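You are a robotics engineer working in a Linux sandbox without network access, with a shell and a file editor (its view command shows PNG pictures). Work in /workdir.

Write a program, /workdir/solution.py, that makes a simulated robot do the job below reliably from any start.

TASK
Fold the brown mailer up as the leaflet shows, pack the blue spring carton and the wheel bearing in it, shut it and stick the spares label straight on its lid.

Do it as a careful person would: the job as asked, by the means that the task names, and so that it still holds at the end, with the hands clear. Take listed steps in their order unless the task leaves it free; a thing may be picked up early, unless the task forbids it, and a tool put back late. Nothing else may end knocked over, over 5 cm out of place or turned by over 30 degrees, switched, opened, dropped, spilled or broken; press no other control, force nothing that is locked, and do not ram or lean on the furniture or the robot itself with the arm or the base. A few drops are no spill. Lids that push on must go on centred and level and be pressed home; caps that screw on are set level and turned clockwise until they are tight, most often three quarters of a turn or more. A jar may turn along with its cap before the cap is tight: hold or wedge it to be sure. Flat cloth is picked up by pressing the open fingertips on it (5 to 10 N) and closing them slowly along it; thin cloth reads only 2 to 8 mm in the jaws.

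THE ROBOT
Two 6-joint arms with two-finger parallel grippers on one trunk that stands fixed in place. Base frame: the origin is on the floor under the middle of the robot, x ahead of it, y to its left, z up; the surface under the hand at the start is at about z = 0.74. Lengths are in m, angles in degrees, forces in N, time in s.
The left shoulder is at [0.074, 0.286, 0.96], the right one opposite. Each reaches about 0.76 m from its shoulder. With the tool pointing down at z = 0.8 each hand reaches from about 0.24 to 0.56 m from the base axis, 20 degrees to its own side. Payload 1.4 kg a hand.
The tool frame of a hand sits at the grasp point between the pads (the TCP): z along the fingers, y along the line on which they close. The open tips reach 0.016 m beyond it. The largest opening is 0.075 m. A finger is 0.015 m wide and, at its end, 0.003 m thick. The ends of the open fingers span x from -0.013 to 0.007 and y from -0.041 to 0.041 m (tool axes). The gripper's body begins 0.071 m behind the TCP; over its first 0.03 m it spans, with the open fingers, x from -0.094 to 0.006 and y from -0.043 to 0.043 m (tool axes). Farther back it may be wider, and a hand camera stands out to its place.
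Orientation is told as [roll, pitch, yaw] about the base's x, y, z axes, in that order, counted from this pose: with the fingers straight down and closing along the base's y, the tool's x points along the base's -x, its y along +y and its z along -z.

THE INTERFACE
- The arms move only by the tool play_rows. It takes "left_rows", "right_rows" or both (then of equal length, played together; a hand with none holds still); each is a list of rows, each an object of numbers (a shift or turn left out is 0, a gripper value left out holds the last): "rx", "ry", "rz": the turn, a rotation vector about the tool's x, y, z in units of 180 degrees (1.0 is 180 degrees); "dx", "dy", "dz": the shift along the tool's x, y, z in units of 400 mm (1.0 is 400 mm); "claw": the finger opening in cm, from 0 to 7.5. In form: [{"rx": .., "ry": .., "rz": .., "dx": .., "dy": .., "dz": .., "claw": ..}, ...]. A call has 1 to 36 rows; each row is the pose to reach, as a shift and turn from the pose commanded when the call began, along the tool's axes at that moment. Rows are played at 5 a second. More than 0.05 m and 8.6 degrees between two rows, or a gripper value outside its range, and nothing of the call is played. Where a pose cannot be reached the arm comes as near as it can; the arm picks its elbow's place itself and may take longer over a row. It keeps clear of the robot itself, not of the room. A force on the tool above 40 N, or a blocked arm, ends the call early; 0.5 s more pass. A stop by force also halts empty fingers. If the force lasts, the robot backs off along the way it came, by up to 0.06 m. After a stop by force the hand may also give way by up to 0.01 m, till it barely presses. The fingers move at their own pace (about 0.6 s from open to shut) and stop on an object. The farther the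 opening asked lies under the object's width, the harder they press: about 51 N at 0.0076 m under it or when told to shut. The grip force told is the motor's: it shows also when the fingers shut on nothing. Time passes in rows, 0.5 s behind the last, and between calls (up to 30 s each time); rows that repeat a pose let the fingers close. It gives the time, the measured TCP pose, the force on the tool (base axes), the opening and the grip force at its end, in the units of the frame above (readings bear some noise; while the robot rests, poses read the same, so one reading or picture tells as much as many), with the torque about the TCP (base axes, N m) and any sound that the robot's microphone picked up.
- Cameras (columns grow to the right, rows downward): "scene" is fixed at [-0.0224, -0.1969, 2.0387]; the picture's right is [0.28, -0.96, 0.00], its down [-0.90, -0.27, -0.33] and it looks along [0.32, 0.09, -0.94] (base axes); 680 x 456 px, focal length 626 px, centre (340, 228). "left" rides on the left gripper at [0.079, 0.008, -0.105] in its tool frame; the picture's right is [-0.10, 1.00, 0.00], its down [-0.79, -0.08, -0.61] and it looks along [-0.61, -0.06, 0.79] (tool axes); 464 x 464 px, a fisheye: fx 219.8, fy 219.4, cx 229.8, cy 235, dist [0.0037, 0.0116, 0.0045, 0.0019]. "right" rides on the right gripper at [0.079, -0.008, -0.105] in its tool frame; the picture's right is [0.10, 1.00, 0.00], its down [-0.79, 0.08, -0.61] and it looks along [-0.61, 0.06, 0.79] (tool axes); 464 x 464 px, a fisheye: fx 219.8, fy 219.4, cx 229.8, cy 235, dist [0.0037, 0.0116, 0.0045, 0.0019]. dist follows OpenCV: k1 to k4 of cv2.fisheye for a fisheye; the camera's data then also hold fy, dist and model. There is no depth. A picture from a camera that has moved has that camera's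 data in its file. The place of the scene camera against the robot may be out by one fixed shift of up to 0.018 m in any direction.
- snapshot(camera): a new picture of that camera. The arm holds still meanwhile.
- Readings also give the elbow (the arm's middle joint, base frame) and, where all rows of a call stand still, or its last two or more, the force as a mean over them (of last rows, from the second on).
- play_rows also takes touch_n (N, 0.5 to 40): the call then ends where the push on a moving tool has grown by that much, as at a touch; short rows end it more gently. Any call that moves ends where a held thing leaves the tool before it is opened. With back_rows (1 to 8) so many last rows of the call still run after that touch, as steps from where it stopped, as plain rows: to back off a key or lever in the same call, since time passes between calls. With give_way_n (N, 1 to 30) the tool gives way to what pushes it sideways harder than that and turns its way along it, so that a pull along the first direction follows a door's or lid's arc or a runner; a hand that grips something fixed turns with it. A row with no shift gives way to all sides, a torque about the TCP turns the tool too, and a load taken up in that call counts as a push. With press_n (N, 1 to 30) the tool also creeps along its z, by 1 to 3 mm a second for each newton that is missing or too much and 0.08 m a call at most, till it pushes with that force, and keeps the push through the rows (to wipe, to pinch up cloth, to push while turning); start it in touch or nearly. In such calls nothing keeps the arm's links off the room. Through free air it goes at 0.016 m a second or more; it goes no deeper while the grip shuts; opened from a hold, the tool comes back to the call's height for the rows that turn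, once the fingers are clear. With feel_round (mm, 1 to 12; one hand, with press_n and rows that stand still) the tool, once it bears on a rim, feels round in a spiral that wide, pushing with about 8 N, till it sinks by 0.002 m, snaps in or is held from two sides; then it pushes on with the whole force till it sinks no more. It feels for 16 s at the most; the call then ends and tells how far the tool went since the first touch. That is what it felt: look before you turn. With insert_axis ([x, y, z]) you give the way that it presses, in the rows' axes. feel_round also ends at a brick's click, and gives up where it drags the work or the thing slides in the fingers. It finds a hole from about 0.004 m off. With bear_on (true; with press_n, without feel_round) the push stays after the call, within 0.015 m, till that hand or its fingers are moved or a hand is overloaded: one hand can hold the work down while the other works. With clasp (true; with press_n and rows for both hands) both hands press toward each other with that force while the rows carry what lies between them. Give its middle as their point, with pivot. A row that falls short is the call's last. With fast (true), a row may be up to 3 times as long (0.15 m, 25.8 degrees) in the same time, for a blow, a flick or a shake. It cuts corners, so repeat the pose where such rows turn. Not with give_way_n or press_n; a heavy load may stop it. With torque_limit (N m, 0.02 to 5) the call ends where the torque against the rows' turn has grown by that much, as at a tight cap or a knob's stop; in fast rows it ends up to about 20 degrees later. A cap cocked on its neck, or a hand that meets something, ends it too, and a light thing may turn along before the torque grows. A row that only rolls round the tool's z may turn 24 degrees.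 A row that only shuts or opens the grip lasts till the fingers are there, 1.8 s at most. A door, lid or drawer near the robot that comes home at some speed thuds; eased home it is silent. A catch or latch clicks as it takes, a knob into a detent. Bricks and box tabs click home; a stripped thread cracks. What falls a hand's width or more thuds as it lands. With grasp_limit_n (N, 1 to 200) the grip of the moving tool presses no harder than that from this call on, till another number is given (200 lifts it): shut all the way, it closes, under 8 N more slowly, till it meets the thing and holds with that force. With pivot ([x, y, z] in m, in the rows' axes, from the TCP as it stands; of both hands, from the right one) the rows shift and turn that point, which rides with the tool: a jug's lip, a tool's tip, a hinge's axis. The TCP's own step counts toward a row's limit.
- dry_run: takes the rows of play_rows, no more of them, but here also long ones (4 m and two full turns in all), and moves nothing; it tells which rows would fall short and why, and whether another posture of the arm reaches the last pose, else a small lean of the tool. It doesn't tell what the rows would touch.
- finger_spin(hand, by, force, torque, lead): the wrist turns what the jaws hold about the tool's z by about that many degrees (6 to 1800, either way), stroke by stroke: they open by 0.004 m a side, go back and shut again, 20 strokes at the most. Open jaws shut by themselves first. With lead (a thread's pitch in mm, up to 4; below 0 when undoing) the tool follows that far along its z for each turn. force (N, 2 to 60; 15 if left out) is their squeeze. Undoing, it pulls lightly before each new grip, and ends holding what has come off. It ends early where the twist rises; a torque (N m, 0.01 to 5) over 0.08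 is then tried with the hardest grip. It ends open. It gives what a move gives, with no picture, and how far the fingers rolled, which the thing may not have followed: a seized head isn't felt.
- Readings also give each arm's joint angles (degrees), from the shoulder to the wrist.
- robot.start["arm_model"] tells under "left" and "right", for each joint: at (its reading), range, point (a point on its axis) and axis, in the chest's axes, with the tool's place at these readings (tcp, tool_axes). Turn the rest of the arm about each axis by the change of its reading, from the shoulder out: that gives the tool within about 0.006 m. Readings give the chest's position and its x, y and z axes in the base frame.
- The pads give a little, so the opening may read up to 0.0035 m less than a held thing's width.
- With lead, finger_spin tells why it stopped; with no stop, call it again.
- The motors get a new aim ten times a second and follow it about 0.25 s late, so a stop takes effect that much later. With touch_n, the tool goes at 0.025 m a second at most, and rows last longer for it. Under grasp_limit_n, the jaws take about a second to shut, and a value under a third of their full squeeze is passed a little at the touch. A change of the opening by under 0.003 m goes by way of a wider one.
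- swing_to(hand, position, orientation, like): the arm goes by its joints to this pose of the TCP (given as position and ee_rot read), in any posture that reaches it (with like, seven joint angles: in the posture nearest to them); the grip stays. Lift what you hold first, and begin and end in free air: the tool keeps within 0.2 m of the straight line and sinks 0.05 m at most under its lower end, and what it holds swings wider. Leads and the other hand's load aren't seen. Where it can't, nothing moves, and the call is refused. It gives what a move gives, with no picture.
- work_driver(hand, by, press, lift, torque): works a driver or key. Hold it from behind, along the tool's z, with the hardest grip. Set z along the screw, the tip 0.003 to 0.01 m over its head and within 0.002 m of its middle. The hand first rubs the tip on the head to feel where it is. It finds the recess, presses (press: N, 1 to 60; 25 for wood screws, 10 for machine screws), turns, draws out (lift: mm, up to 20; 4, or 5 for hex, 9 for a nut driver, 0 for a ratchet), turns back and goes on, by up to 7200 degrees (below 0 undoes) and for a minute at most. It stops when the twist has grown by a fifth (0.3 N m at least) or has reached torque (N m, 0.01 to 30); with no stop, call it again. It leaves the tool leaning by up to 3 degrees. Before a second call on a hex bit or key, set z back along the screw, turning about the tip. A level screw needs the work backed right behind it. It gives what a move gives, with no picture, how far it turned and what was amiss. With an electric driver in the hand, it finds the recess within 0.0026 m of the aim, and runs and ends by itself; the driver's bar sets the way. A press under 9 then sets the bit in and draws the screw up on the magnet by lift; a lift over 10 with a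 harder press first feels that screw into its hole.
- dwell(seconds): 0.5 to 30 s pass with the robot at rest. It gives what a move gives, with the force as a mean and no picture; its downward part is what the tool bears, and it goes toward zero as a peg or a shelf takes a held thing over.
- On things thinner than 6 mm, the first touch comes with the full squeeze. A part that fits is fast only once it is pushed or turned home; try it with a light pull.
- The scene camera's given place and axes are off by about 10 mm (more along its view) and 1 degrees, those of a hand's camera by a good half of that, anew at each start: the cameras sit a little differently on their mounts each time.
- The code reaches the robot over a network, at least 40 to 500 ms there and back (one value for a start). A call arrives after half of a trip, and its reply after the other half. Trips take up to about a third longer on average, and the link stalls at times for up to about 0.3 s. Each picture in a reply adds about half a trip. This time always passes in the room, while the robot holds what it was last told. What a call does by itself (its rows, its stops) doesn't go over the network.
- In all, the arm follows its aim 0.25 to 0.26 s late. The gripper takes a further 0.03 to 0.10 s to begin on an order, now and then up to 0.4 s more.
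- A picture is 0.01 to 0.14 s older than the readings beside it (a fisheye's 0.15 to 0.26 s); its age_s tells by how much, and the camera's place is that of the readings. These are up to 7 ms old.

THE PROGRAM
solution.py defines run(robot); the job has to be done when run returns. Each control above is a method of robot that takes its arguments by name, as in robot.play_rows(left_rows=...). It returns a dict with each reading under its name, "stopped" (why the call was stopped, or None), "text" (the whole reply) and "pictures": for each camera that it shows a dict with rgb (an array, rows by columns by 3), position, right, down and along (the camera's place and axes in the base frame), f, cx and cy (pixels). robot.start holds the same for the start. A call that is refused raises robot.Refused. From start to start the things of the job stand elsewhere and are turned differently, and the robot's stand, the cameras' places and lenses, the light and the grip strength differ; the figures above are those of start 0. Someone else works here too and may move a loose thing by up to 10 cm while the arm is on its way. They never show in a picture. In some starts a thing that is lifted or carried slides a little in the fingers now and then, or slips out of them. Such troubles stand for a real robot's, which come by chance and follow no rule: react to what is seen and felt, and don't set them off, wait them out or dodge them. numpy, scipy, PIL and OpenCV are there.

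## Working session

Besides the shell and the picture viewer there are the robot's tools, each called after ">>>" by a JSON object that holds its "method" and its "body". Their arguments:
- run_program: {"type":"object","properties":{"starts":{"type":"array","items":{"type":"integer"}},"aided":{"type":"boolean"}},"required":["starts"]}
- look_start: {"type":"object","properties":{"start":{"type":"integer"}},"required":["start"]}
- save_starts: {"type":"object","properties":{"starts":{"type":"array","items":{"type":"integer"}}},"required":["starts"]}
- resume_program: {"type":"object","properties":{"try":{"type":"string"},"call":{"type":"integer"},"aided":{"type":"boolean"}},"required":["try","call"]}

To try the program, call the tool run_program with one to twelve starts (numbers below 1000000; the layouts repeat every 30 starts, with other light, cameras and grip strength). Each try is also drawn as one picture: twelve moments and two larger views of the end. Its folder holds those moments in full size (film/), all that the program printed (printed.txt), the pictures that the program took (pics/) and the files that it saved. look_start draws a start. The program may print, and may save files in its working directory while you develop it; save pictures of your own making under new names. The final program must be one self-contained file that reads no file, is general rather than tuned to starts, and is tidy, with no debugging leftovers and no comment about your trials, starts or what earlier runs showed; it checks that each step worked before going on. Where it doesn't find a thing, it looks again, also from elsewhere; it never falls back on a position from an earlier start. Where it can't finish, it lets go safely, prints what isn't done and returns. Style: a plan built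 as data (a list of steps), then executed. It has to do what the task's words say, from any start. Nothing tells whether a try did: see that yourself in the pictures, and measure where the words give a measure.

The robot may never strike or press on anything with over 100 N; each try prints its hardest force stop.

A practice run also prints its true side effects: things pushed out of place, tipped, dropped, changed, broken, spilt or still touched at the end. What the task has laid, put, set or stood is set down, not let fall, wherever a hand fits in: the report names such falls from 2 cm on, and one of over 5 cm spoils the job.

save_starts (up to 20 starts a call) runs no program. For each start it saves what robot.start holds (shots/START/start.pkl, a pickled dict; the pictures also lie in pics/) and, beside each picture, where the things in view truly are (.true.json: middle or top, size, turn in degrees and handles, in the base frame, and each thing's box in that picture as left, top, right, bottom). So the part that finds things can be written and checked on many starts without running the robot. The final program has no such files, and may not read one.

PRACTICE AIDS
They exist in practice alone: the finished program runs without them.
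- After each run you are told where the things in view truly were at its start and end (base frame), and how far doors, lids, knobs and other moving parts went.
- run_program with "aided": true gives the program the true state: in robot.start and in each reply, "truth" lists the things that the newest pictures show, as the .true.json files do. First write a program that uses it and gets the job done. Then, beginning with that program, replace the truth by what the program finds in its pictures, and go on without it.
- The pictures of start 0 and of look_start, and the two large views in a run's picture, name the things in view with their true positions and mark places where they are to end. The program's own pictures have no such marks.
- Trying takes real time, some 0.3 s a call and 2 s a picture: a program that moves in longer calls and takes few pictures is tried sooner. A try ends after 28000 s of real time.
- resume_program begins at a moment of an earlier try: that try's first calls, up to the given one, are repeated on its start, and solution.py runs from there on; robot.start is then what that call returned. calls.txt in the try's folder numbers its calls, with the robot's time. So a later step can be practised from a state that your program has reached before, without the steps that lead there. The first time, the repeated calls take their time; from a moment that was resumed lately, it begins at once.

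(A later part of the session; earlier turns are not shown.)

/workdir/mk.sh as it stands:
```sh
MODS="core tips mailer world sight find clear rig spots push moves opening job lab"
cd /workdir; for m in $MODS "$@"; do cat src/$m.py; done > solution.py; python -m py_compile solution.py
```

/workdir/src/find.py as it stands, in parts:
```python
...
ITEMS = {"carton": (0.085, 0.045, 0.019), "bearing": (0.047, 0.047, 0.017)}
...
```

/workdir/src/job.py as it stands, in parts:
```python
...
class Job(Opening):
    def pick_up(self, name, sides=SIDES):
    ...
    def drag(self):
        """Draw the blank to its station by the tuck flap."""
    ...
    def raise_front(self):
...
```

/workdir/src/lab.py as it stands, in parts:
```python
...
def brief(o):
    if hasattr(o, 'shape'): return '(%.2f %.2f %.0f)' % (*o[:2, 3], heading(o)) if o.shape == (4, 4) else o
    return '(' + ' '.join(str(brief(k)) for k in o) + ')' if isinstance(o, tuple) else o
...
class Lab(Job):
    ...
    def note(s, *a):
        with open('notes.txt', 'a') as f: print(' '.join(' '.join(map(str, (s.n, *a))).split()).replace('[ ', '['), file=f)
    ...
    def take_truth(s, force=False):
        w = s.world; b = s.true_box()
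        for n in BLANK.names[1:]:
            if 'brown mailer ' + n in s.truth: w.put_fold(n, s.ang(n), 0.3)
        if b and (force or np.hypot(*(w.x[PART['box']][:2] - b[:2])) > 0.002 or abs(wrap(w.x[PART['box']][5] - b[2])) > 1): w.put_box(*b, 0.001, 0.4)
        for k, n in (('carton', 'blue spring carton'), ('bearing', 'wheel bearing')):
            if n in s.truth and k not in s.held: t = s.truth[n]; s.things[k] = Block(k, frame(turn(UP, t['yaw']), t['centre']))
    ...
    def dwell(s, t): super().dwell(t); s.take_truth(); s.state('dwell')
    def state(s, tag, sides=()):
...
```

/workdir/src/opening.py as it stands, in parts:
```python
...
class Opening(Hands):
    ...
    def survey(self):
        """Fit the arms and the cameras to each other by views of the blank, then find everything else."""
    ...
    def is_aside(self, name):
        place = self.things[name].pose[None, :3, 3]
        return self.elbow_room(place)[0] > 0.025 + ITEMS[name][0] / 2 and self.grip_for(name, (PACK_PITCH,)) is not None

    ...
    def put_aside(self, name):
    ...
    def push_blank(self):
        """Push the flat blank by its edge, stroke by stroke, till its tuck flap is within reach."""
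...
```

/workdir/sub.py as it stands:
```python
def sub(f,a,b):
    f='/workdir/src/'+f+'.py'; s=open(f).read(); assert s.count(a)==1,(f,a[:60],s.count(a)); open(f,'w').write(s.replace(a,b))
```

```bash
cd /workdir && cat src/opening.py src/lab.py src/x16.py
```

```text
# ------------------------------------------- finding the things and making room

# Where each thing is searched for at first: the middle of a region and how far it reaches in x and y.
REGIONS = {"carton": ((0.46, 0.15), (0.32, 0.6)), "bearing": ((0.46, 0.15), (0.32, 0.6)), "feeder": ((0.48, -0.27), (0.27, 0.3)),
           "leaflet": ((0.72, 0.05), (0.2, 0.38))}
LOOKOUTS = [(0.36, 0.1, 0.98, -20, -15), (0.36, 0.36, 0.98, 10, -15), (0.46, 0.14, 1.0, -10, -40), (0.44, 0.44, 1.0, 20, -35)]
STATIONS = sorted(product((0.34, 0.355, 0.37, 0.4, 0.43, 0.46), (0.06, 0.09, 0.12, 0.15, 0.18, 0.21), (-27, -20, -12, -4)),
                  key=lambda p: np.linalg.norm(np.subtract(p, (0.4, 0.14, -18)) * (1, 1, 0.002)))
CARRY_HEIGHT = 35


def lookout(side, x, y, z, yaw, pitch, roll=0):
    sign = -SIGN[side]
    return Spot(frame(attitude(sign * yaw, pitch, sign * roll), (x, sign * y, z)))


class Opening(Hands):
    """Looking round, and getting the loose things and the flat blank to where the hands can work."""

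    def pictures(self):
        """Pictures from one place after another, for as long as something is searched for."""
        yield self.shoot("scene")
        free = [side for side in SIDES if not self.holder or self.holder.side != side]
        for side in free:
            self.park(side)
        yield self.shoot("scene")
        for side in free:
            for place in LOOKOUTS:
                if self.travel(side, lookout(side, *place)):
                    yield self.shoot(side)
            self.park(side)

    def see(self, name, shot, anywhere=False):
        """Take a thing's place from a picture, if it shows there."""
        middle, reach = REGIONS[name]
        searches = [(self.things[name].pose, 0.13)] if name in self.things else []
        for pose, reach in searches + [(frame(None, (*middle, TABLE + LOOKS[name].height)), reach)] * anywhere:
            found = locate(shot, LOOKS[name], pose, reach)
            if found.agreement > 0.8 and found.score > 0.45:
                self.things[name] = Block(name, found.pose)
                return True
        return False

    def search(self, name, shots=()):
        if not any(self.see(name, shot, True) for shot in chain(shots, self.pictures())):
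            raise Fail(f"the {name} isn't to be seen")

    def search_mailer(self):
        for shot in self.pictures():
            found = locate(shot, mailer_looks(self.world), placed(0.42, 0, 0), (0.22, 0.35), rounds=2)
            if found.agreement > 0.75:
                self.world.put_box(*found.pose[:2, 3], heading(found.pose), 0.05, 5)
                if self.fit(shot):
                    return
        raise Fail("the mailer isn't to be seen")

    def find_mailer(self, *cameras):
        """Look with one camera after another till one shows the mailer."""
        if not any(self.look(camera).found for camera in (*cameras, "scene")):
            self.search_mailer()

    def survey(self):
        """Fit the arms and the cameras to each other by views of the blank, then find everything else."""
        shots = []
        for side in SIDES:
            self.world.see_fingertips(Shot(self.robot.start["pictures"][side], side, self.world))
            self.park(side)
        self.search_mailer()
        for side in SIDES:
            x, y, _ = carry(self.world.box(), BALANCE)
            for ahead, *rest in ((0, 0.94, -25, -8), (0.02, 0.89, 20, -20, -20)):
                self.go(side, lookout(side, np.clip(x + ahead, 0.34, 0.45), np.clip(0.125 - SIGN[side] * y, 0, 0.3), *rest), 3)
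                shots.append(self.look(side))
            self.park(side)
        shots = [self.look("scene"), self.shoot("left"), self.shoot("right"), *shots]
        for shot in shots:
            shot.pose = self.world.camera(shot)
        for name in REGIONS:
            self.search(name, shots)
        self.table = locate(shots[0], LOOKS["table"], placed(0.25, 0, 0), (0.17, 0), 0, 1).pose
        self.bare = Grid(0.1 + 0.2j, 0.8 + 0.85j, 0.01, 1)
        for shot in shots:
            pixels = shot.project(spatial(self.bare.points))
            self.bare.values += sample(shot.evidence("table"), pixels) * shot.inside(pixels)
        self.station = self.choose([placed(*p) for p in STATIONS], self.station_margin, 0.0125)
        if self.station is None:
            raise Fail("there is no room to fold the mailer")

    def station_margin(self, box, least):
        """The room for raising the front and back walls at this place, once the items are out of the way."""
        things = self.things
        self.things = {name: thing for name, thing in things.items() if name not in ITEMS}
        room = self.worst(least, lambda: self.fits([box]), lambda: (self.on_table(box[:3, 3]) - 0.04, "table's edge"),
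                          lambda: self.back_way(box, least)[1], lambda: self.front_margin(box, least))
        self.things = things
        return room

    def elbow_room(self, points):
        """How far points on the table are from where the mailer and the hands will be."""
        hand = self.balls_at("left", Site(self.station, Stance("left", "tuck flap", 1, -30, 0)).on(LOWEST, 74, claw=SCOOP_GAP))[0]
        low = hand[:, 2] - RADII < TABLE + 0.04
        taken = np.vstack([carry(box, BLANK.points[::3]) for box in (self.station, placed(*SIDE_PLACES["right"][0]))] + [hand[low]])
        room = cdist(points[:, :2], taken[:, :2]) - np.r_[np.zeros(len(taken) - low.sum()), RADII[low]]
        inner = np.linalg.norm(points[:, :2] - carry(self.station, BALANCE)[:2], axis=1) - 0.2
        return np.min([room.min(1), inner, points[:, 1] - 0.25], 0)

    def is_aside(self, name):
        place = self.things[name].pose[None, :3, 3]
        return self.elbow_room(place)[0] > 0.025 + ITEMS[name][0] / 2 and self.grip_for(name, (PACK_PITCH,)) is not None

    def grip_for(self, name, pitches, goals=lambda yaw: [], awkward=False):
        """A grip in which the left hand can take an item and bring it to the goals; if need be an awkward one."""
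        thing = self.things.pop(name)
        bearing = np.degrees(np.angle(planar(thing.pose[:3, 3] - self.world.chains["left"].points[0])))
        yaws = sorted(range(0, 360, 180 if name == "carton" else 15), key=lambda a: abs(wrap(heading(thing.pose) + a - bearing)))

        def judge(grip, least):
            spots = [Spot(pose @ grip_on(name, *grip), claw=0.074 if pose is thing.pose else ITEMS[name][1], touch=())
                     for pose in (thing.pose, raised(thing.pose, 50), *goals(grip[0]))]
            return self.margin("left", spots, None, least)

        grips = list(product(yaws[:13], pitches))
        if awkward and name == "carton":
            grips += [(yaw + skew, pitch, short, roll) for roll in (0, 11, -11) for skew in (0, 20, -20) for short in (0, 0.022)
                      for yaw, pitch in grips]
        grip = self.choose(grips, judge, 0.012)
        self.things[name] = thing
        return grip

    def free_place(self, name, grip):
        """A bare place on the table, out of the way, where the left hand can set an item down and take it again for packing."""
        points = spatial(self.bare.points.ravel(), TABLE + LOOKS[name].height)
        bare = minimum_filter(gaussian_filter(self.bare.values[0], 1), 9, mode="constant").ravel() > 0.2
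        others = np.min([b.distance(points) for b in self.things.values() if b.name != name], 0)
        blank, shoulder = BLANK.distances(self.world.panels(), points).min(0), self.world.chains["left"].points[0]
        far = np.abs(planar(points - shoulder))
        worth = np.minimum(self.elbow_room(points), 0.11) + np.minimum(others - 0.09, 0) + 0.5 * np.minimum(blank, 0.1)
        worth = np.where(bare & (others > 0.05) & (blank > 0.05) & (self.on_table(points) > 0.04), worth - 0.15 * np.abs(far - 0.4), -1)
        thing = self.things.pop(name, None)

        def judge(pose, least):
            return self.margin("left", [Spot(pose @ g, claw=0.074, touch=()) for g in (grip, grip_on(name, yaw, PACK_PITCH))], None, least)

        yaw = heading(grip @ frame(DOWN))
        place = self.choose((frame(turn(UP, np.degrees(np.angle(planar(points[k] - shoulder))) + swivel - yaw), points[k])
                             for k in np.argsort(-worth)[:600] if worth[k] > -1 for swivel in (0, -30)), judge, 0.02)
        self.things.update({name: thing} if thing else {})
        if place is None:
            raise Fail(f"there is no free place for the {name}")
        return place

    def take(self, name, grip):
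        """Lift an item with the left hand."""
        pose = self.things[name].pose
        self.go("left", Spot(raised(pose, 55) @ grip, claw=0.074))
        if not self.see(name, self.look("left")) or np.greater(apart(pose, self.things[name].pose), (0.035, 25)).any():
            raise Fail(f"the {name} isn't where it was")
        pose = self.things.pop(name).pose
        self.move("left", [Spot(raised(pose, 35) @ grip), Spot(pose @ grip)], 0.008, rest=2)
        self.move("left", [Spot(pose @ grip, claw=0)], rest=5, grasp_limit_n=ITEM_SQUEEZE)
        self.load = name, grip
        self.move("left", [self.shifted("left", CARRY_HEIGHT)], 0.015)
        self.check_load()

    def check_load(self):
        name = self.load[0]
        if abs(self.gap("left") - ITEMS[name][1]) > 0.008:
            self.load = None
            raise Fail(f"the {name} isn't in the hand")

    def set_down(self, pose):
        """Lower the held item onto a place and open the fingers a little."""
        name, grip = self.load
        self.check_load()
        self.move("left", [Spot(raised(pose, 12) @ grip)], 0.015, rest=0)
        self.move("left", [Spot(pose @ grip, force=(0, 0, -2))], 0.005, rest=2)
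        self.move("left", [Spot(pose @ grip, claw=ITEMS[name][1] + 0.009)], rest=3, grasp_limit_n=200)
        self.load = None

    def put(self, pose):
        name, grip = self.load
        self.go("left", Spot(raised(pose, CARRY_HEIGHT) @ grip))
        self.set_down(pose)
        self.move("left", [self.shifted("left", 55)], 0.015)
        self.things[name] = Block(name, pose)
        self.see(name, self.shoot("left"))

    def put_aside(self, name):
        grip = self.grip_for(name, (-22, PACK_PITCH, -10, -45, 5), awkward=True)
        if grip is None:
            raise Fail(f"the left hand can't get at the {name}")
        place = self.free_place(name, grip_on(name, *grip))
        self.park("right")
        self.take(name, grip_on(name, *grip))
        self.put(place)

    def drag_way(self, box, goal):
        """How the left hand can draw the blank to the goal by its tuck flap: its stance and the places on the way."""
        def places(swerve):
            return [frame(None, (swerve * np.sin(np.pi * s), 0, 0)) @ blend(box, goal, s) for s in np.linspace(0, 1, 7)[1:]]

        def judge(way, least):
            stance, path = way
            spots = [Site(box, stance).on(LOWEST, 76), *(Site(p, stance).on(50) for p in (box, *path[1::2])),
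                     Site(goal, stance).on(80), Site(goal, stance).on(45, 76)]
            room = min(self.fits(path[:-1]), (self.on_table(np.array([carry(p, BALANCE) for p in path])).min() - 0.02, "table's edge"))
            return self.worst(least, lambda: (room[0] + 0.008, room[1]), lambda: self.margin("left", spots, None, least))

        paths = [places(swerve) for swerve in (0, -0.03, 0.03, -0.06)]
        return self.choose(product(self.stances("tuck flap", (-25, -15, -35, -42), (0, 35, -35), ("left",)), paths), judge, 0.015)

    def within_reach(self):
        """Whether the left hand can get hold of the tuck flap and draw the blank to its station."""
        box = self.world.box()
        flat = self.world.fold("tuck flap") < RAISED
        return not (flat and self.pick_up_way(box, "tuck flap", ("left",), 0.012, 0.01) is None) and self.drag_way(box, self.station) is not None

    def next_push(self, plan):
        box, lying = self.world.box(), self.world.panels()[:, 2, 2] > 0.99

        def judge(spots, least):
            sliding_well = all(trails(self.world.chains[side], s, s.force / SLIDE_PRESS + UP) for s in (spots[3], spots[-3]))
            return self.margin(side, spots[1::2], None, least) if sliding_well else (-1.0, "friction")

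        for _, side, stroke, count in plan.options(box)[:150]:
            tips = carry(box, BALANCE + spatial(stroke.tips[:count + 1], 0))
            if lying[stroke.panel] and self.on_table(tips).min() > 0.02:
                attitudes = push_attitudes(self.world.chains[side], tips[count // 2], (0, 30, -30))
                axes = self.choose(attitudes, lambda a, least: judge(stroke.spots(box, a, count), least), 0.02, 0.008)
                if axes is not None:
                    return side, stroke, axes, count
        raise Fail("the blank can't be pushed any nearer")

    def push_blank(self):
        """Push the flat blank by its edge, stroke by stroke, till its tuck flap is within reach."""
        plan = None
        for _ in range(12):
            if self.within_reach():
                return
            plan = plan or PushPlan(self)
            side, stroke, axes, count = self.next_push(plan)
            self.park(other(side))
            if self.arrive(side, lambda: stroke.spots(self.world.box(), axes, count)[0]):
                box = self.world.box()
                spots = stroke.spots(box, axes, count)
                self.move(side, spots[:3], 0.006, rest=0) and self.move(side, spots[3:-2], 0.0105, rest=1)
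                self.move(side, [self.shifted(side, 0)] * (self.reply["stopped"] is not None) or spots[-2:], 0.015, rest=0)
                self.move(side, [self.shifted(side, 70)], rest=2)
                goal = stroke.after(box, count)
                self.world.put_box(*goal[:2, 3], heading(goal), 0.025, 10)
                self.find_mailer(side)


import os, pickle, re, sys
START = int(re.search(r'start(\d+)', os.getcwd()).group(1)) if re.search(r'start(\d+)', os.getcwd()) else 0
V = START // 30
L, R = SIDES
TOE = (0.005, 0, TIP)
def cs(a): return np.cos(np.radians(a)), np.sin(np.radians(a))
def brief(o):
    if hasattr(o, 'shape'): return '(%.2f %.2f %.0f)' % (*o[:2, 3], heading(o)) if o.shape == (4, 4) else o
    return '(' + ' '.join(str(brief(k)) for k in o) + ')' if isinstance(o, tuple) else o
class Spy:
    def __init__(s, robot, lab): s.r, s.lab, s.start, s.Refused = robot, lab, robot.start, robot.Refused
    def __getattr__(s, name):
        def call(**kw):
            s.lab.save(); r = getattr(s.r, name)(**kw); s.lab.n += 1
            if name != 'dry_run': s.lab.log(name, r)
            if 'truth' in r: s.lab.truth = {t['name']: t for t in r['truth']}
            return r
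        return call
class Lab(Job):
    def __init__(s, robot, resume=None):
        s.n = s.clicks = 0; s.truth = {}; s.held = set(); s.feed = False; s.strict = 0
        if resume:
            run, n = resume; d = '/workdir/runs/%s/' % run; f = open(d + 'states.pkl', 'rb'); s.first = pickle.load(open(d + 'log.pkl', 'rb'))
            while True:
                d = pickle.load(f)
                if d.get('bare') is not None: s.bare = Grid(0.1 + 0.2j, 0.8 + 0.85j, 0.01, 1); s.bare.values = d['bare']
                if d['n'] == n: break
            s.world = World(s.first); s.world.__dict__.update({k: d[k] for k in ('x', 'cov', 'last_seen')})
            s.holder = d.get('holder') and Stance(*d['holder']); s.held_box = d.get('held_box'); s.aim, s.n, s.reply = d['aim'], d['n'], d['reply']; s.things = {k: Block(k, v[0]) for k, v in d['things'].items()}; s.__dict__.update(d.get('more', {'whites': {}, 'load': None}))
            s.truth = {t['name']: t for t in s.reply.get('truth', [])}
        else:
            super().__init__(robot); s.first = robot.start
            s.truth = {t['name']: t for t in robot.start.get('truth', [])}
        s.robot = Spy(robot, s); s.log('start', s.first)
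    def save(s):
        w = s.world
        with open('states.pkl', 'ab') as f: pickle.dump(dict(more={k: v for k, v in s.__dict__.items() if k in ('whites', 'load', 'table', 'station', 'packed', 'done', 'label')}, bare=getattr(getattr(s, 'bare', None), 'values', None) if s.n % 10 == 0 or s.n < 20 or 'saved' not in s.__dict__ else None, holder=s.holder and tuple(s.holder), held_box=s.held_box, x=w.x, cov=w.cov, last_seen=w.last_seen, aim=s.aim, n=s.n, reply={k: v for k, v in s.reply.items() if k != 'pictures'}, things={k: (b.pose, b.size) for k, b in s.things.items()}), f)
        s.saved = 1
    def log(s, what, r):
        d = dict(r); d.update(what=what, n=s.n)
        with open('log.pkl', 'ab') as f: pickle.dump(d, f)
    def note(s, *a):
        with open('notes.txt', 'a') as f: print(' '.join(' '.join(map(str, (s.n, *a))).split()).replace('[ ', '['), file=f)
    def ang(s, name):
        t = s.truth.get('brown mailer ' + name)
        return t['now'] if t else s.world.fold(name)
    def true_box(s):
        m = s.truth.get('brown mailer')
        if not m: return None
        A, B = [0j], [complex(*m['centre'][:2])]
        for n, p in (('front wall', (0, -56.5)), ('back wall', (0, 56.5)), ('left outer wall', (-93.3, 0)), ('right outer wall', (93.3, 0))):
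            t = s.truth.get('brown mailer ' + n)
            if t: A.append(complex(*p) / 1000); B.append(complex(*t['pivot'][:2]))
        A, B = np.array(A), np.array(B); z = ((B - B.mean()) * np.conj(A - A.mean())).sum() + 0.008 * np.exp(1j * np.radians(m['yaw'])); z /= abs(z); o = B.mean() - z * A.mean()
        return o.real, o.imag, np.degrees(np.angle(z))
    def take_truth(s, force=False):
        w = s.world; b = s.true_box()
        for n in BLANK.names[1:]:
            if 'brown mailer ' + n in s.truth: w.put_fold(n, s.ang(n), 0.3)
        if b and (force or np.hypot(*(w.x[PART['box']][:2] - b[:2])) > 0.002 or abs(wrap(w.x[PART['box']][5] - b[2])) > 1): w.put_box(*b, 0.001, 0.4)
        for k, n in (('carton', 'blue spring carton'), ('bearing', 'wheel bearing')):
            if n in s.truth and k not in s.held: t = s.truth[n]; s.things[k] = Block(k, frame(turn(UP, t['yaw']), t['centre']))
    def heed(s, r, aims):
        for k in r:
            if 'reach' in k or 'stopped ' in k: s.note('!!', k[:10], r[k][:60])
        if r['stopped']: s.why = r['stopped']
        return super().heed(r, aims)
    def play(s, paths, rest=1, tag=None, **kw):
        s.why = s.why if sys._getframe(1).f_code.co_name == 'heed' else ''; ok = super().play(paths, rest, **kw)
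        f = sys._getframe(1)
        while f.f_code.co_name in ('move', 'slow', 'both', 'insist'): f = f.f_back
        if f.f_code.co_name != 'travel': tag = tag or f.f_code.co_name[:7]
        if s.feed: s.take_truth()
        if tag or not ok: s.state(tag, list(paths))
        if not ok and s.strict > 1 and 'held thing' not in s.why: raise Fail('short')
        return ok
    def move(s, side, spots, *a, **kw):
        m = s.margin(side, spots, s.balls(other(side)))
        if m[0] < 0.001: s.note('TIGHT', side[0], '%.0f' % (m[0] * 1000), m[1], sys._getframe(1).f_code.co_name)
        if m[0] < -0.004 and ('joint' in m[1] or 'stretch' in m[1]) and s.strict: raise Fail('reach')
        return super().move(side, spots, *a, **kw)
    def choose(s, options, *a, **kw):
        o = super().choose(options, *a, **kw); f = sys._getframe(1); names = []
        while f: names.append(f.f_code.co_name); f = f.f_back
        if 'choose' not in names and 'goals' not in names and (o is not None or names[0] != 'next_push'): s.note('chose', names[0], '' if names[0] in ('next_push', 'drag_way') else brief(o), '%.0f %s' % (s.chosen[0] * 1000, s.chosen[1]))
        return o
    def see(s, name, shot, *a):
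        ok = super().see(name, shot, *a); t = s.truth.get({'carton': 'blue spring carton', 'bearing': 'wheel bearing', 'feeder': 'spares label'}.get(name))
        if ok and t: P = s.things[name].pose; s.note('see', name, shot.camera[0], ((P[:2, 3] - t['centre'][:2]) * 1000).round(), '' if name == 'bearing' else '%.0f' % ((heading(P) - t['yaw'] + 90) % 180 - 90))
        else: s.note('see', name, shot.camera[0], brief(s.things[name].pose) if ok else 'NO')
        return ok
    def dwell(s, t): super().dwell(t); s.take_truth(); s.state('dwell')
    def state(s, tag, sides=()):
        r, o, b = s.reply, [], inverse(s.world.box())
        for side in sides:
            o.append(side[0].upper() + str((carry(b @ s.tool(side), TOE) * 1000).round(0).astype(int)) + 'g%.0f/%.0f' % (r[side + '_finger_gap'] * 1000, r[side + '_gripper_force'])
                     + 'F' + str((b[:3, :3] @ r.get(side + '_mean force', r[side + '_contact_force'])).round(0).astype(int)))
        seen = s.__dict__.setdefault('told', {})
        for n in BLANK.names[1:]:
            a = s.ang(n)
            if abs(a - seen.get(n, 0)) > 1.4: o.append('%s=%.0f' % (''.join(w[0] for w in n.split()), a)); seen[n] = a
        t = s.true_box()
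        if t and (np.abs(np.subtract(t, seen.get('box', (0, 0, 0))) * (1000, 1000, 1.5)) > 2).any(): o.append('box %.0f %.0f %.0f' % (t[0] * 1000, t[1] * 1000, t[2])); seen['box'] = t
        if s.truth.get('brown mailer', {}).get('tilt', 0) > 1: o.append('tilt%d' % s.truth['brown mailer']['tilt'])
        for k in r:
            if 'sound' in k or 'heard' in k: o.append(str(r[k])[:60])
        s.note(tag, *o)
    def shoot(s, side):
        sh = super().shoot(side)
        if s.feed: s.take_truth()
        s.before = s.world.x.copy(); return sh
    def look(s, side):
        sh = super().look(side); w = s.world; o = []
        if side in SIDES:
            d = [(inverse(w.box(v)) @ w.true_tool(side, sh.joints, v, True))[:3, 3] for v in (s.before, w.x)]; o.append(((d[1] - d[0]) * 1000).round(0).astype(int))
        if not s.feed:
            t = s.true_box(); v = w.x[PART['box']]
            if t: o.append('dbox %.0f %.0f %.1f' % ((v[0] - t[0]) * 1000, (v[1] - t[1]) * 1000, wrap(v[5] - t[2])))
            o += ['%s%+.0f' % (''.join(k[0] for k in n.split()), w.fold(n) - s.ang(n)) for n in BLANK.names[1:] if abs(w.fold(n) - s.ang(n)) > 3.5]
        s.note('look', side[0], sh.fit.count, '%.2f %.0f' % (sh.fit.share, sh.fit.surprise), '' if sh.found else 'LOST', *o)
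        return sh
    def slow(s, side, spots, step=0.005, swing=2.5, **kw): return s.move(side, spots, step, swing, **kw)
    def both(s, a, b, step=0.03, swing=7, **kw): return s.play({L: s.path(L, a, step, swing), R: s.path(R, b, step, swing)}, **kw)
    def up(s, side, dz, claw=None, back=0):
        T = s.tool(side); return Spot(frame(None, (dz * UP - back * T[:3, 2]) / 1000) @ T, claw=None if claw is None else claw / 1000)
def force_of(x, side, point=TOE):
    ch = x.world.chains[side]; q = x.joints(side); T, J = ch.jacobian(q); tau = np.radians(x.aim[side] - q) * STIFFNESS
    A = J[:3].T + np.cross(J[3:].T, T[:3, :3] @ point); W = 1 / np.array([.4, .6, .5, .08, .06, .06])
    return (x.world.box()[:3, :3].T @ np.linalg.lstsq(A * W[:, None], tau * W, rcond=None)[0]).round(1)
def run(robot):
    x = Lab(robot, RESUME(START) if 'RESUME' in globals() else None)
    try: job(x)
    except Fail as e: x.note('FAIL', e)
    x.look('scene'); x.save()
def lt(x,tag):
    x.shoot(R if tag in('in','shut','pull','laid') else 'scene' if tag=='end' else L); t=x.truth.get('spares label')
    if t: x.note('  L',tag,(carry(inverse(x.world.box()),t['centre'])*1000).round(),'yaw',round(wrap(t['yaw']-heading(x.world.box())),1),{k:v for k,v in t.items() if k not in('name','box','size','centre','yaw')})
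Lab.lt=lt
FAKE=False
def away(x,name,xy):
    t=x.things[name]; opts=[(y,p,y2) for p in (-15,-28) for y in ((0,180) if name=='carton' else range(0,360,45)) for y2 in (20,60)]
    def goal(o): return frame(turn(UP,o[2]-o[0]),(*xy,t.pose[2,3]))
    del x.things[name]
    o=x.choose(opts,lambda o,l:x.margin(L,[Spot(P@grip_on(name,*o[:2]),claw=.074) for P in (t.pose,goal(o))],None,l)); x.things[name]=t
    x.held.add(name); g=grip_on(name,*o[:2]); x.note(x.take(name,g)); x.put(name,g,goal(o)); x.held.clear()
def front(x):
    x.park(R)
    away(x,'bearing',(.30,.60)); away(x,'carton',(.31,.50))
    st=x.pick_up('tuck flap')
    b=x.world.box(); A=placed(.40,.14,-20); P=[blend(b,A,s) for s in (.25,.5,.75,1)]
    x.drag(x.choose(x.stances('tuck flap',(-25,-15,-35,-42),(0,),[L]),lambda s,l:x.margin(L,[Site(p,s).on(*a) for p in (b,*P) for a in ((38,76),(80,30))],None,l)),P)
    x.pick_up('front wall'); x.raise_front()
def sides(x):
    x.strict=2; (x.finish_back if 'RESUME' in globals() else x.raise_back)(); x.first_ears(); x.crease_side(R); x.note('LATCH',x.roll_side(R)); x.park(R); x.look('scene'); x.state('side1')
    x.second_ears(); x.crease_side(L); x.note('LATCH',x.roll_side(L)); x.park(L); x.let_go(); x.park(R); x.look('scene'); x.state('side2')
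def job(x):
    x.things['leaflet']=Block('leaflet',frame(None,(.76,.1,.84)),(.1,.32,.2))
    if 'RESUME' not in globals(): front(x)
    sides(x)
```

```bash
cd /workdir && cat src/job.py
```

```text
# ------------------------------------------------------------------- the steps

SIDE_PLACES = {"right": [(x, y, yaw) for y in (0.16, 0.18, 0.13, 0.2) for x in (0.42, 0.4, 0.44) for yaw in (-90, -84, -97)],
               "left": [(x, y, yaw) for y in (0.04, 0.07, 0.01, 0.1) for x in (0.42, 0.44, 0.4) for yaw in (-88, -82, -95)]}
HOLDS = {"right": Stance("left", "tuck flap", -1, 30, 35, 45), "left": Stance("right", "right outer wall", -1, -38, -20)}
TILT_SPINS = (0, 14, 26)
BACK_WAYS = [(Stance("left", "tuck flap", 1, pitch, along), slant) for along in (-30, -15, 0) for pitch in (-38, -33)
             for slant in ((0, -32, 40), (10, -36, 40))]
TILT, HAND_OVER, EAR_BEND, WING_BEND = 48.0, 95.0, 167.0, 165.0


def arc_lag(wall):
    return float(np.interp(wall, (0, 40, 95, 148), (LOWEST, 20, 4, 0)))


class Job(Opening):
    def pick_up(self, name, sides=SIDES):
        stance = self.pick_up_way(self.world.box(), name, sides)
        if stance is None:
            raise Fail(f"no hand can get at the {name}")
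        self.park(other(stance.side))
        for attempt in range(6):
            if self.world.fold(name) > RAISED:
                return stance
            if self.world.fold(name) < 7.5:
                self.prise(stance, 17 + 2 * attempt)
            else:
                self.scoop(stance)
            self.look(stance.side)
        raise Fail(f"the {name} stays flat")

    def drag(self):
        """Draw the blank to its station by the tuck flap."""
        way = self.drag_way(self.world.box(), self.station)
        if way is None:
            raise Fail("the tuck flap is out of reach")
        stance, path = way
        self.park("right")
        site, _ = self.grasp(stance)
        there = Site(self.station, stance)
        self.move("left", [Site(raised(p, 3), stance).on(50) for p in (site.box, *path)] + [there.on(80), there.on(45)], 0.015, 5)
        self.world.put_box(*self.station[:2, 3], heading(self.station), 0.008, 3)
        self.release(there, 45)
        self.expect({stance.name: 38}, 4)
        self.find_mailer("left")

    def front_way(self, box, least=0.002):
        return self.choose(self.stances("front wall", (-25, -15, -32), (0, 30, -30)),
                           lambda s, least: self.margin(s.side, Site(box, s).bend_path(LOWEST, 148), None, least), 0.018, least)

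    def front_margin(self, box, least):
        self.front_way(box, least)
        room = self.chosen
        self.pick_up_way(box, "front wall", SIDES, 0.015, least)
        return min(room, self.chosen)

    def back_way(self, box, least=0.002):
        return self.choose(BACK_WAYS, lambda o, least: self.back_margin(box, *o, least), 0.015, least), self.chosen

    def raise_front(self):
        name = "front wall"
        stance = self.front_way(self.world.box())
        self.park(other(stance.side))
        site, angle = self.grasp(stance)
        self.bend(site, angle, 148)
        self.dwell(30)
        self.bend(site, 148, UPRIGHT, 1)
        self.release(site, UPRIGHT)
        self.expect({name: UPRIGHT, "left front ear": -8, "right front ear": -8}, 4)
        self.world.loosen_box(0.004, 1.5)

    def back_margin(self, box, stance, slant, least):
        """The room for swinging the back wall up, with the mailer at this place."""
        state = {"front wall": UPRIGHT}
        swing = [Site(box, stance).on(LOWEST, 74)] + [handle(box, stance, a, lag=arc_lag(a)) for a in steps(0, 148, 37)]
        finger = assuming([floor_finger(box, *slant, 3, 9), floor_finger(box, *slant, 75)],
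                          {**state, "back wall": HAND_OVER - 5, "lid": 7, "tuck flap": 5})
        return self.worst(least, lambda: self.margin("left", assuming(swing, state), None, least), lambda: self.margin(
            "right", finger, self.balls_at("left", handle(box, stance, HAND_OVER, lag=arc_lag(HAND_OVER))), least))

    def raise_back(self):
        """Swing the lid over by its tuck flap, while the other hand keeps the floor down at first."""
        def arc(wall, along=0.0, across=0.0):
            cos, sin = cos_sin(wall)
            return handle(box, stance, wall, (along * cos - across * sin, along * sin + across * cos), arc_lag(wall))

        def finger(height, press=0.0):
            return floor_finger(self.world.box(), *slant, height, press)

        stance, slant = self.back_way(self.world.box())[0]
        site, angle = self.grasp(stance)
        box = site.box
        self.bend(site, angle, LOWEST, 1)
        self.go("right", finger(75))
        self.look("right")
        self.move("right", [finger(16)], 0.015)
        self.look("right")
        self.move("right", [finger(3), finger(3, 9)], 0.005, 2.5)
        self.move("left", [arc(a, 1.5, 1.5) for a in steps(0, HAND_OVER - 8, 6)] + [arc(HAND_OVER, -7, 1.8)], 0.015, rest=2)
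        self.expect({"back wall": HAND_OVER - 5, "lid": 7, "tuck flap": 5}, 4)
        self.move("right", [finger(3), finger(16), finger(75)], 0.02, rest=0)
        self.park("right")
        self.move("left", [arc(a, np.interp(a, (100, 148), (-6, -1.5)), 1.4) for a in steps(HAND_OVER + 4, 148, 6)], 0.015)
        self.dwell(30)
        self.finish_back()

    def finish_back(self):
        box, stance = self.held_box, self.holder
        self.move("left", [handle(box, stance, a, (0, -1.5), np.interp(a, (86, 148), (20, 0))) for a in steps(148, 86, 6)], 0.02)
        self.move("left", [handle(box, stance, 86, (0, -7), lag) for lag in (20, 35, 50, 68)], 0.012, rest=4)
        self.move("left", [handle(box, stance, 85, (0, -7), 42), handle(box, stance, 85, lag=42)], 0.015)
        self.move("left", [self.shifted("left", 0, 0, 36), self.shifted("left", 0, 45)], 0.012)
        self.holder = None
        self.expect({"back wall": 81, "lid": 2, "tuck flap": 41, "left back ear": -1, "right back ear": -1}, 4)
        self.world.loosen_box(0.005, 2)

    def side_margin(self, side, box, stance, least):
        """The room for the work on one side, with the mailer at this place and held in this way."""
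        ears = {f"{side} front ear": 88, f"{side} back ear": 88}
        state = {"back wall": UPRIGHT, "lid": 0, "tuck flap": 45}
        mate = self.balls_at(stance.side, holding(box, stance))
        return self.worst(
            least, lambda: self.fits([box]), lambda: self.margin(stance.side, [holding(box, stance, 6)], None, least),
            lambda: max(self.tilt_margin(side, box, stance, spin, least) for spin in TILT_SPINS),
            lambda: self.margin(side, self.sweep_path(box, f"{side} back ear", STICKS["back ear"][0], EAR_BEND, state), mate, least),
            lambda: self.margin(side, self.sweep_path(box, f"{side} front ear", STICKS["front ear"][0], EAR_BEND, state), None, least),
            lambda: self.margin(side, assuming(Roll(box, side).outline(), {**state, **ears}), mate, least))

    def tilt_margin(self, side, box, stance, spin, least):
        box = box @ frame(turn(UP, -SIGN[side] * spin))
        spots = assuming([holding(tipped(box, side, TILT), stance)], {f"{side} outer wall": TILT})
        return min(self.fits([box]), self.margin(stance.side, spots, None, least))

    def place_for(self, side):
        box = self.choose([placed(*p) for p in SIDE_PLACES[side]],
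                          lambda b, least: self.side_margin(side, b, HOLDS[side], least), 0.0105)
        if box is None:
            raise Fail(f"there is no room to fold the {side} side")
        return box

    def fold_ear(self, side, end):
        self.sweep(side, f"{side} {end} ear", STICKS[f"{end} ear"][0], EAR_BEND, 1.4)

    def first_ears(self):
        box = self.place_for("right")
        self.grasp(Stance("left", "front wall", -1, -35, -55))
        self.shift_box(box)
        self.hold_down(9)
        self.look("scene")
        self.fold_ear("right", "front")
        self.let_go()
        self.take_handle(HOLDS["right"])
        self.fold_ear("right", "back")

    def second_ears(self):
        box = self.place_for("left")
        self.let_go()
        self.park("left")
        self.take_wall(HOLDS["left"])
        self.shift_box(box)
        self.steady()
        self.fold_ear("left", "front")
        self.fold_ear("left", "back")

    def crease_side(self, side):
        """Tip the mailer over onto a side flap, which then stays raised enough for a finger."""
        self.park(side)
        stance, box = self.holder, self.held_box
        spin = self.choose(TILT_SPINS, lambda s, least: self.tilt_margin(side, box, stance, s, least), 0.012, -1)
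        turned = box @ frame(turn(UP, -SIGN[side] * spin))
        spots = [holding(box, stance), holding(turned, stance)] + [holding(tipped(turned, side, a), stance) for a in steps(0, TILT, 10)]
        for spot in spots[2:]:
            spot.force = -2.5 * UP
        self.move(stance.side, spots, 0.02, rest=6)
        self.move(stance.side, spots[::-1], 0.02, rest=0)
        self.expect({f"{side} outer wall": settled(TILT - 5)}, 6)
        self.world.loosen_box(0.005, 2)
        self.steady()

    def roll_side(self, side):
        self.hold_down(7, 86)
        flap = self.world.fold(f"{side} outer wall")
        low = max(flap - 9, 4)
        self.go(side, Roll(self.world.box(), side).under(flap, flap, 152, 0))
        self.look(side)
        roll = Roll(self.world.box(), side)
        self.move(side, [roll.under(low, flap, 142, 0), roll.under(low, flap, 118, 0), roll.under(flap + 10, flap)], 0.012)
        self.move(side, [roll.under(a, flap) for a in steps(flap + 10, 70, 12)], 0.012)
        self.move(side, roll.opening(), 0.012, rest=2)
        self.hold_down(7, 91)
        self.insist(side, roll.over(), 0.01, rest=1)
        self.insist(side, roll.down(), 0.01, 4, rest=1)
        clicks = self.clicks
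        for _ in range(3):
            self.insist(side, roll.shutting()[:-1], 0.01, grasp_limit_n=45)
            self.insist(side, roll.shutting()[-1:], 0.01, rest=9)
            self.insist(side, [roll.seating(0)], 0.003, rest=4, grasp_limit_n=6)
            if self.gap(side) < 0.0115:
                self.insist(side, [roll.seating(17)], 0.01, rest=4)
                if self.reply[side + "_gripper_force"] < 0.7:
                    break
        self.insist(side, roll.leaving(), 0.015, rest=0, grasp_limit_n=200)
        self.expect(dict(zip(roll.names, (90, 81, 98, 90, 90))), 2)
        self.click_home(side, roll, clicks)
        return self.clicks - clicks

    def click_home(self, side, roll, clicks):
        self.move(side, [roll.topping(20), roll.topping(12)], 0.02, rest=3)
        for press in (7, 12):
            self.move(side, [roll.topping(0), roll.topping(0, press)], 0.005, rest=3)
            if self.clicks >= clicks + 2:
                break
        self.move(side, [roll.topping(0), roll.topping(30)], 0.015)

    def pack(self, name):
        box, thing = self.world.box(), self.things[name]

        def goal(yaw):
            return box @ frame(turn(UP, 90 - yaw), (*PACKED[name], CARD + ITEMS[name][2] / 2))

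        def judge(option, least):
            grip = grip_on(name, *option)
            spots = [Spot(thing.pose @ grip, claw=0.074, touch=()), Spot(goal(option[0]) @ grip, claw=ITEMS[name][1], touch=()),
                     Spot(raised(goal(option[0]), 68) @ grip, touch=())]
            return self.margin("left", spots, None, least)

        del self.things[name]
        option = self.choose(product((0, 180) if name == "carton" else range(0, 360, 30), (-35,)), judge, 0.015)
        self.things[name] = thing
        grip, pose = grip_on(name, *option), goal(option[0])
        self.held.add(name)
        self.note(self.take(name, grip))
        ahead = frame(None, -0.04 * box[:3, 1])
        self.move("left", [self.shifted("left", 15), Spot(ahead @ raised(pose, 74) @ grip)], 0.03, rest=2)
        self.look("left")
        box = self.world.box()
        pose = goal(option[0])
        self.move("left", [Spot(raised(pose, 70) @ grip), Spot(raised(pose, 14) @ grip)], 0.015, rest=0)
        self.move("left", [Spot(pose @ grip, force=(0, 0, -2))], 0.005, rest=2)
        self.move("left", [Spot(pose @ grip, claw=ITEMS[name][1] + 0.009)], rest=3)
        self.move("left", [Spot(raised(pose, 25) @ grip), Spot(ahead @ raised(pose, 80) @ grip)], 0.015)

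    def fold_wing(self, side):
        name, mate = f"{side} lid wing", other(side)
        self.park(side)
        self.take_handle(Stance(mate, "tuck flap", SIGN[mate], 56, 52, self.world.fold("tuck flap")), 4)
        box, held = self.world.box(), self.balls(mate)
        stick = self.choose(STICKS["lid wing"], lambda s, least: self.margin(side, self.sweep_path(box, name, s, WING_BEND), held, least), 0.017)
        self.sweep(side, name, stick, WING_BEND, 2.4)
        self.park(side)

    def bend_flap(self):
        box, stance = self.held_box, self.holder
        way = [handle(box, stance, UPRIGHT, (0, -6), lag, np.interp(lag, (40, FLAP_BEND), (0, -14))) for lag in steps(stance.lag, FLAP_BEND, 8)]
        self.move(stance.side, way, 0.015, rest=4)
        self.holder = stance._replace(lag=settled(FLAP_BEND))
        self.move(stance.side, [handle(box, self.holder, UPRIGHT, (0, -6), lid=8)], 0.015)

    def shut(self):
        prop, hand = Stance("left", "back wall", -1, 39, -10), Stance("right", "back wall", -1, -38, 0)

        def follow(*states):
            for state in states:
                self.move("right", [straddling(box, hand, *state)], 0.006, 3, 2)

        self.park("left")
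        wall, lid, flap = map(self.world.fold, ("back wall", "lid", "tuck flap"))
        self.go("right", straddling(self.world.box(), hand, wall, lid, flap, 56, 100, 18))
        self.look("right")
        box = self.world.box()
        wall, lid, flap = map(self.world.fold, ("back wall", "lid", "tuck flap"))
        follow((wall, lid, flap, 56, 100, 3), (88, 8, flap + 12, 56, 100), (89, 16, flap + 18, 56, 100), (89, 30, flap + 22, 56, 100))
        self.look("right")
        self.go("left", backing(self.world.box(), prop, 22, 45))
        self.look("left")
        box = self.world.box()
        self.move("left", [backing(box, prop, 12, 12), backing(box, prop, 0, 8)], 0.012, rest=1)
        self.move("left", [backing(box, prop), backing(box, prop, 0, 0, 8)], 0.005, 2.5, 2)
        follow((90, 42, 76, 56, 100))
        self.look("right")
        box = self.world.box()
        follow((90, 50, 80), (90, 52, 94), (90, 54, 107))
        self.look("right")
        box = self.world.box()
        follow((90, 60, 107), (90, 66, 106), (90, 71, 104))
        self.look("right")
        self.move("right", [on_lid(box, hand, 72, 100, TUCK_GAP, 0, 2), on_lid(box, hand, 73, 90, 60, 0, 2)], 0.006, 3, 2)
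        self.move("right", [on_lid(box, hand, a, 90, 60, 0, 3) for a in (80, 86, 90)], 0.006, 3, 2)
        self.move("right", [on_lid(box, hand, 90, 90, 60, 0, 7)], 0.006, 3, 2)
        self.move("right", [on_lid(box, hand, 90, 90, 60), on_lid(box, hand, 90, 95, 60, 50)], 0.012, rest=2)
        self.move("left", [backing(box, prop), backing(box, prop, 12, 12), backing(box, prop, 22, 70)], 0.015)

    def label_way(self, box):
        """How the right hand can both take the label and lay it on the mailer, and how the left one dabs it."""
        goal, shut = box @ frame(None, LABEL_PLACE), {"back wall": 90, "lid": 90, "tuck flap": 88}

        def judge(way, least):
            stance, take, lay, yaw = way
            laying = assuming(Tab(goal, stance).laying(lay), shut)
            dabs = assuming([dabbing(goal, heading(box) + yaw, -8, 24, h, 5 * (h == 0)) for h in (0, 25)], shut)
            for spot in laying + dabs:
                spot.box = box
            return self.worst(least, lambda: self.margin("right", Tab(self.label, stance).taking(take), None, least),
                              lambda: self.margin("right", laying, None, least),
                              lambda: self.margin("left", dabs, self.balls_at("right", laying[2]), least))

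        stances = self.stances("label", (0, 15, -15, 30, -30, 45, -45, 60, -60), sides=("right",))
        return self.choose([(s, take, lay, yaw) for take, lay in ((54, 52), (46, 52), (46, 44), (36, 52), (36, 44), (36, 36))
                            for s in stances for yaw in (10, -20)], judge, 0.009)

    def stick_label(self):
        way = self.label_way(self.world.box())
        if way is None:
            raise Fail("no hand can carry the label to the lid")
        stance, take, lay, yaw = way

        def goal():
            return self.world.box() @ frame(None, LABEL_PLACE)

        def dab(x, y, height, press=0.0):
            return dabbing(goal(), heading(self.world.box()) + yaw, x, y, height, press)

        self.go("right", Tab(self.label, stance).taking(take)[0])
        self.look("right")
        spots = Tab(self.label, stance).taking(take)
        self.move("right", spots[:3], 0.006, rest=2)
        self.lt('in')
        self.move("right", spots[3:4], rest=5, grasp_limit_n=200)
        self.lt('shut')
        self.move("right", spots[4:], 0.008)
        self.lt('pull')
        self.go("right", Tab(goal(), stance).laying(lay)[0])
        self.look("right")
        spots = Tab(goal(), stance).laying(lay)
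        self.move("right", spots[:3], 0.008, rest=2)
        self.lt('laid')
        self.go("left", dab(-8, 24, 35))
        self.look("left")
        self.move("left", [dab(-8, 24, 10)], 0.012, rest=0)
        self.move("left", [dab(-8, 24, 0), dab(-8, 24, 0, 5)], 0.004, rest=3)
        self.insist("right", spots[3:4], rest=4)
        self.lt('open')
        self.insist("right", spots[4:], 0.006, rest=0)
        self.lt('away')
        self.park("right")
        last = (-8, 24)
        for x, y in ((0, 2), (0, -17), (0, -36), (-20, -36), (20, -36), (20, 36), (-20, 36)):
            self.move("left", [dab(*last, 0), dab(*last, 12), dab(x, y, 14)], 0.012, rest=0)
            self.move("left", [dab(x, y, 0), dab(x, y, 0, 5)], 0.005, rest=2)
            last = x, y
            self.lt('dab')
        self.move("left", [dab(*last, 0), dab(*last, 40)], 0.012)
        self.park("left")
```

```bash
cd /workdir && python - <<'E'
from sub import sub
sub('lab',"def dwell(s, t): super().dwell(t); s.take_truth(); s.state('dwell')","def dwell(s, t): super().dwell(t); s.state('dwell')")
E
cat > src/z2.py <<'E'
def job(x):
    x.survey(); x.note('STATION', brief(x.station), brief(x.table))
    for n in ITEMS:
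        if not x.is_aside(n): x.put_aside(n)
    x.push_blank(); x.note('PUSHED'); x.pick_up('tuck flap',(L,)); x.drag(); x.note('DRAGGED'); x.pick_up('front wall'); x.raise_front()
E
sh mk.sh z2
```

```text
(no output)
```

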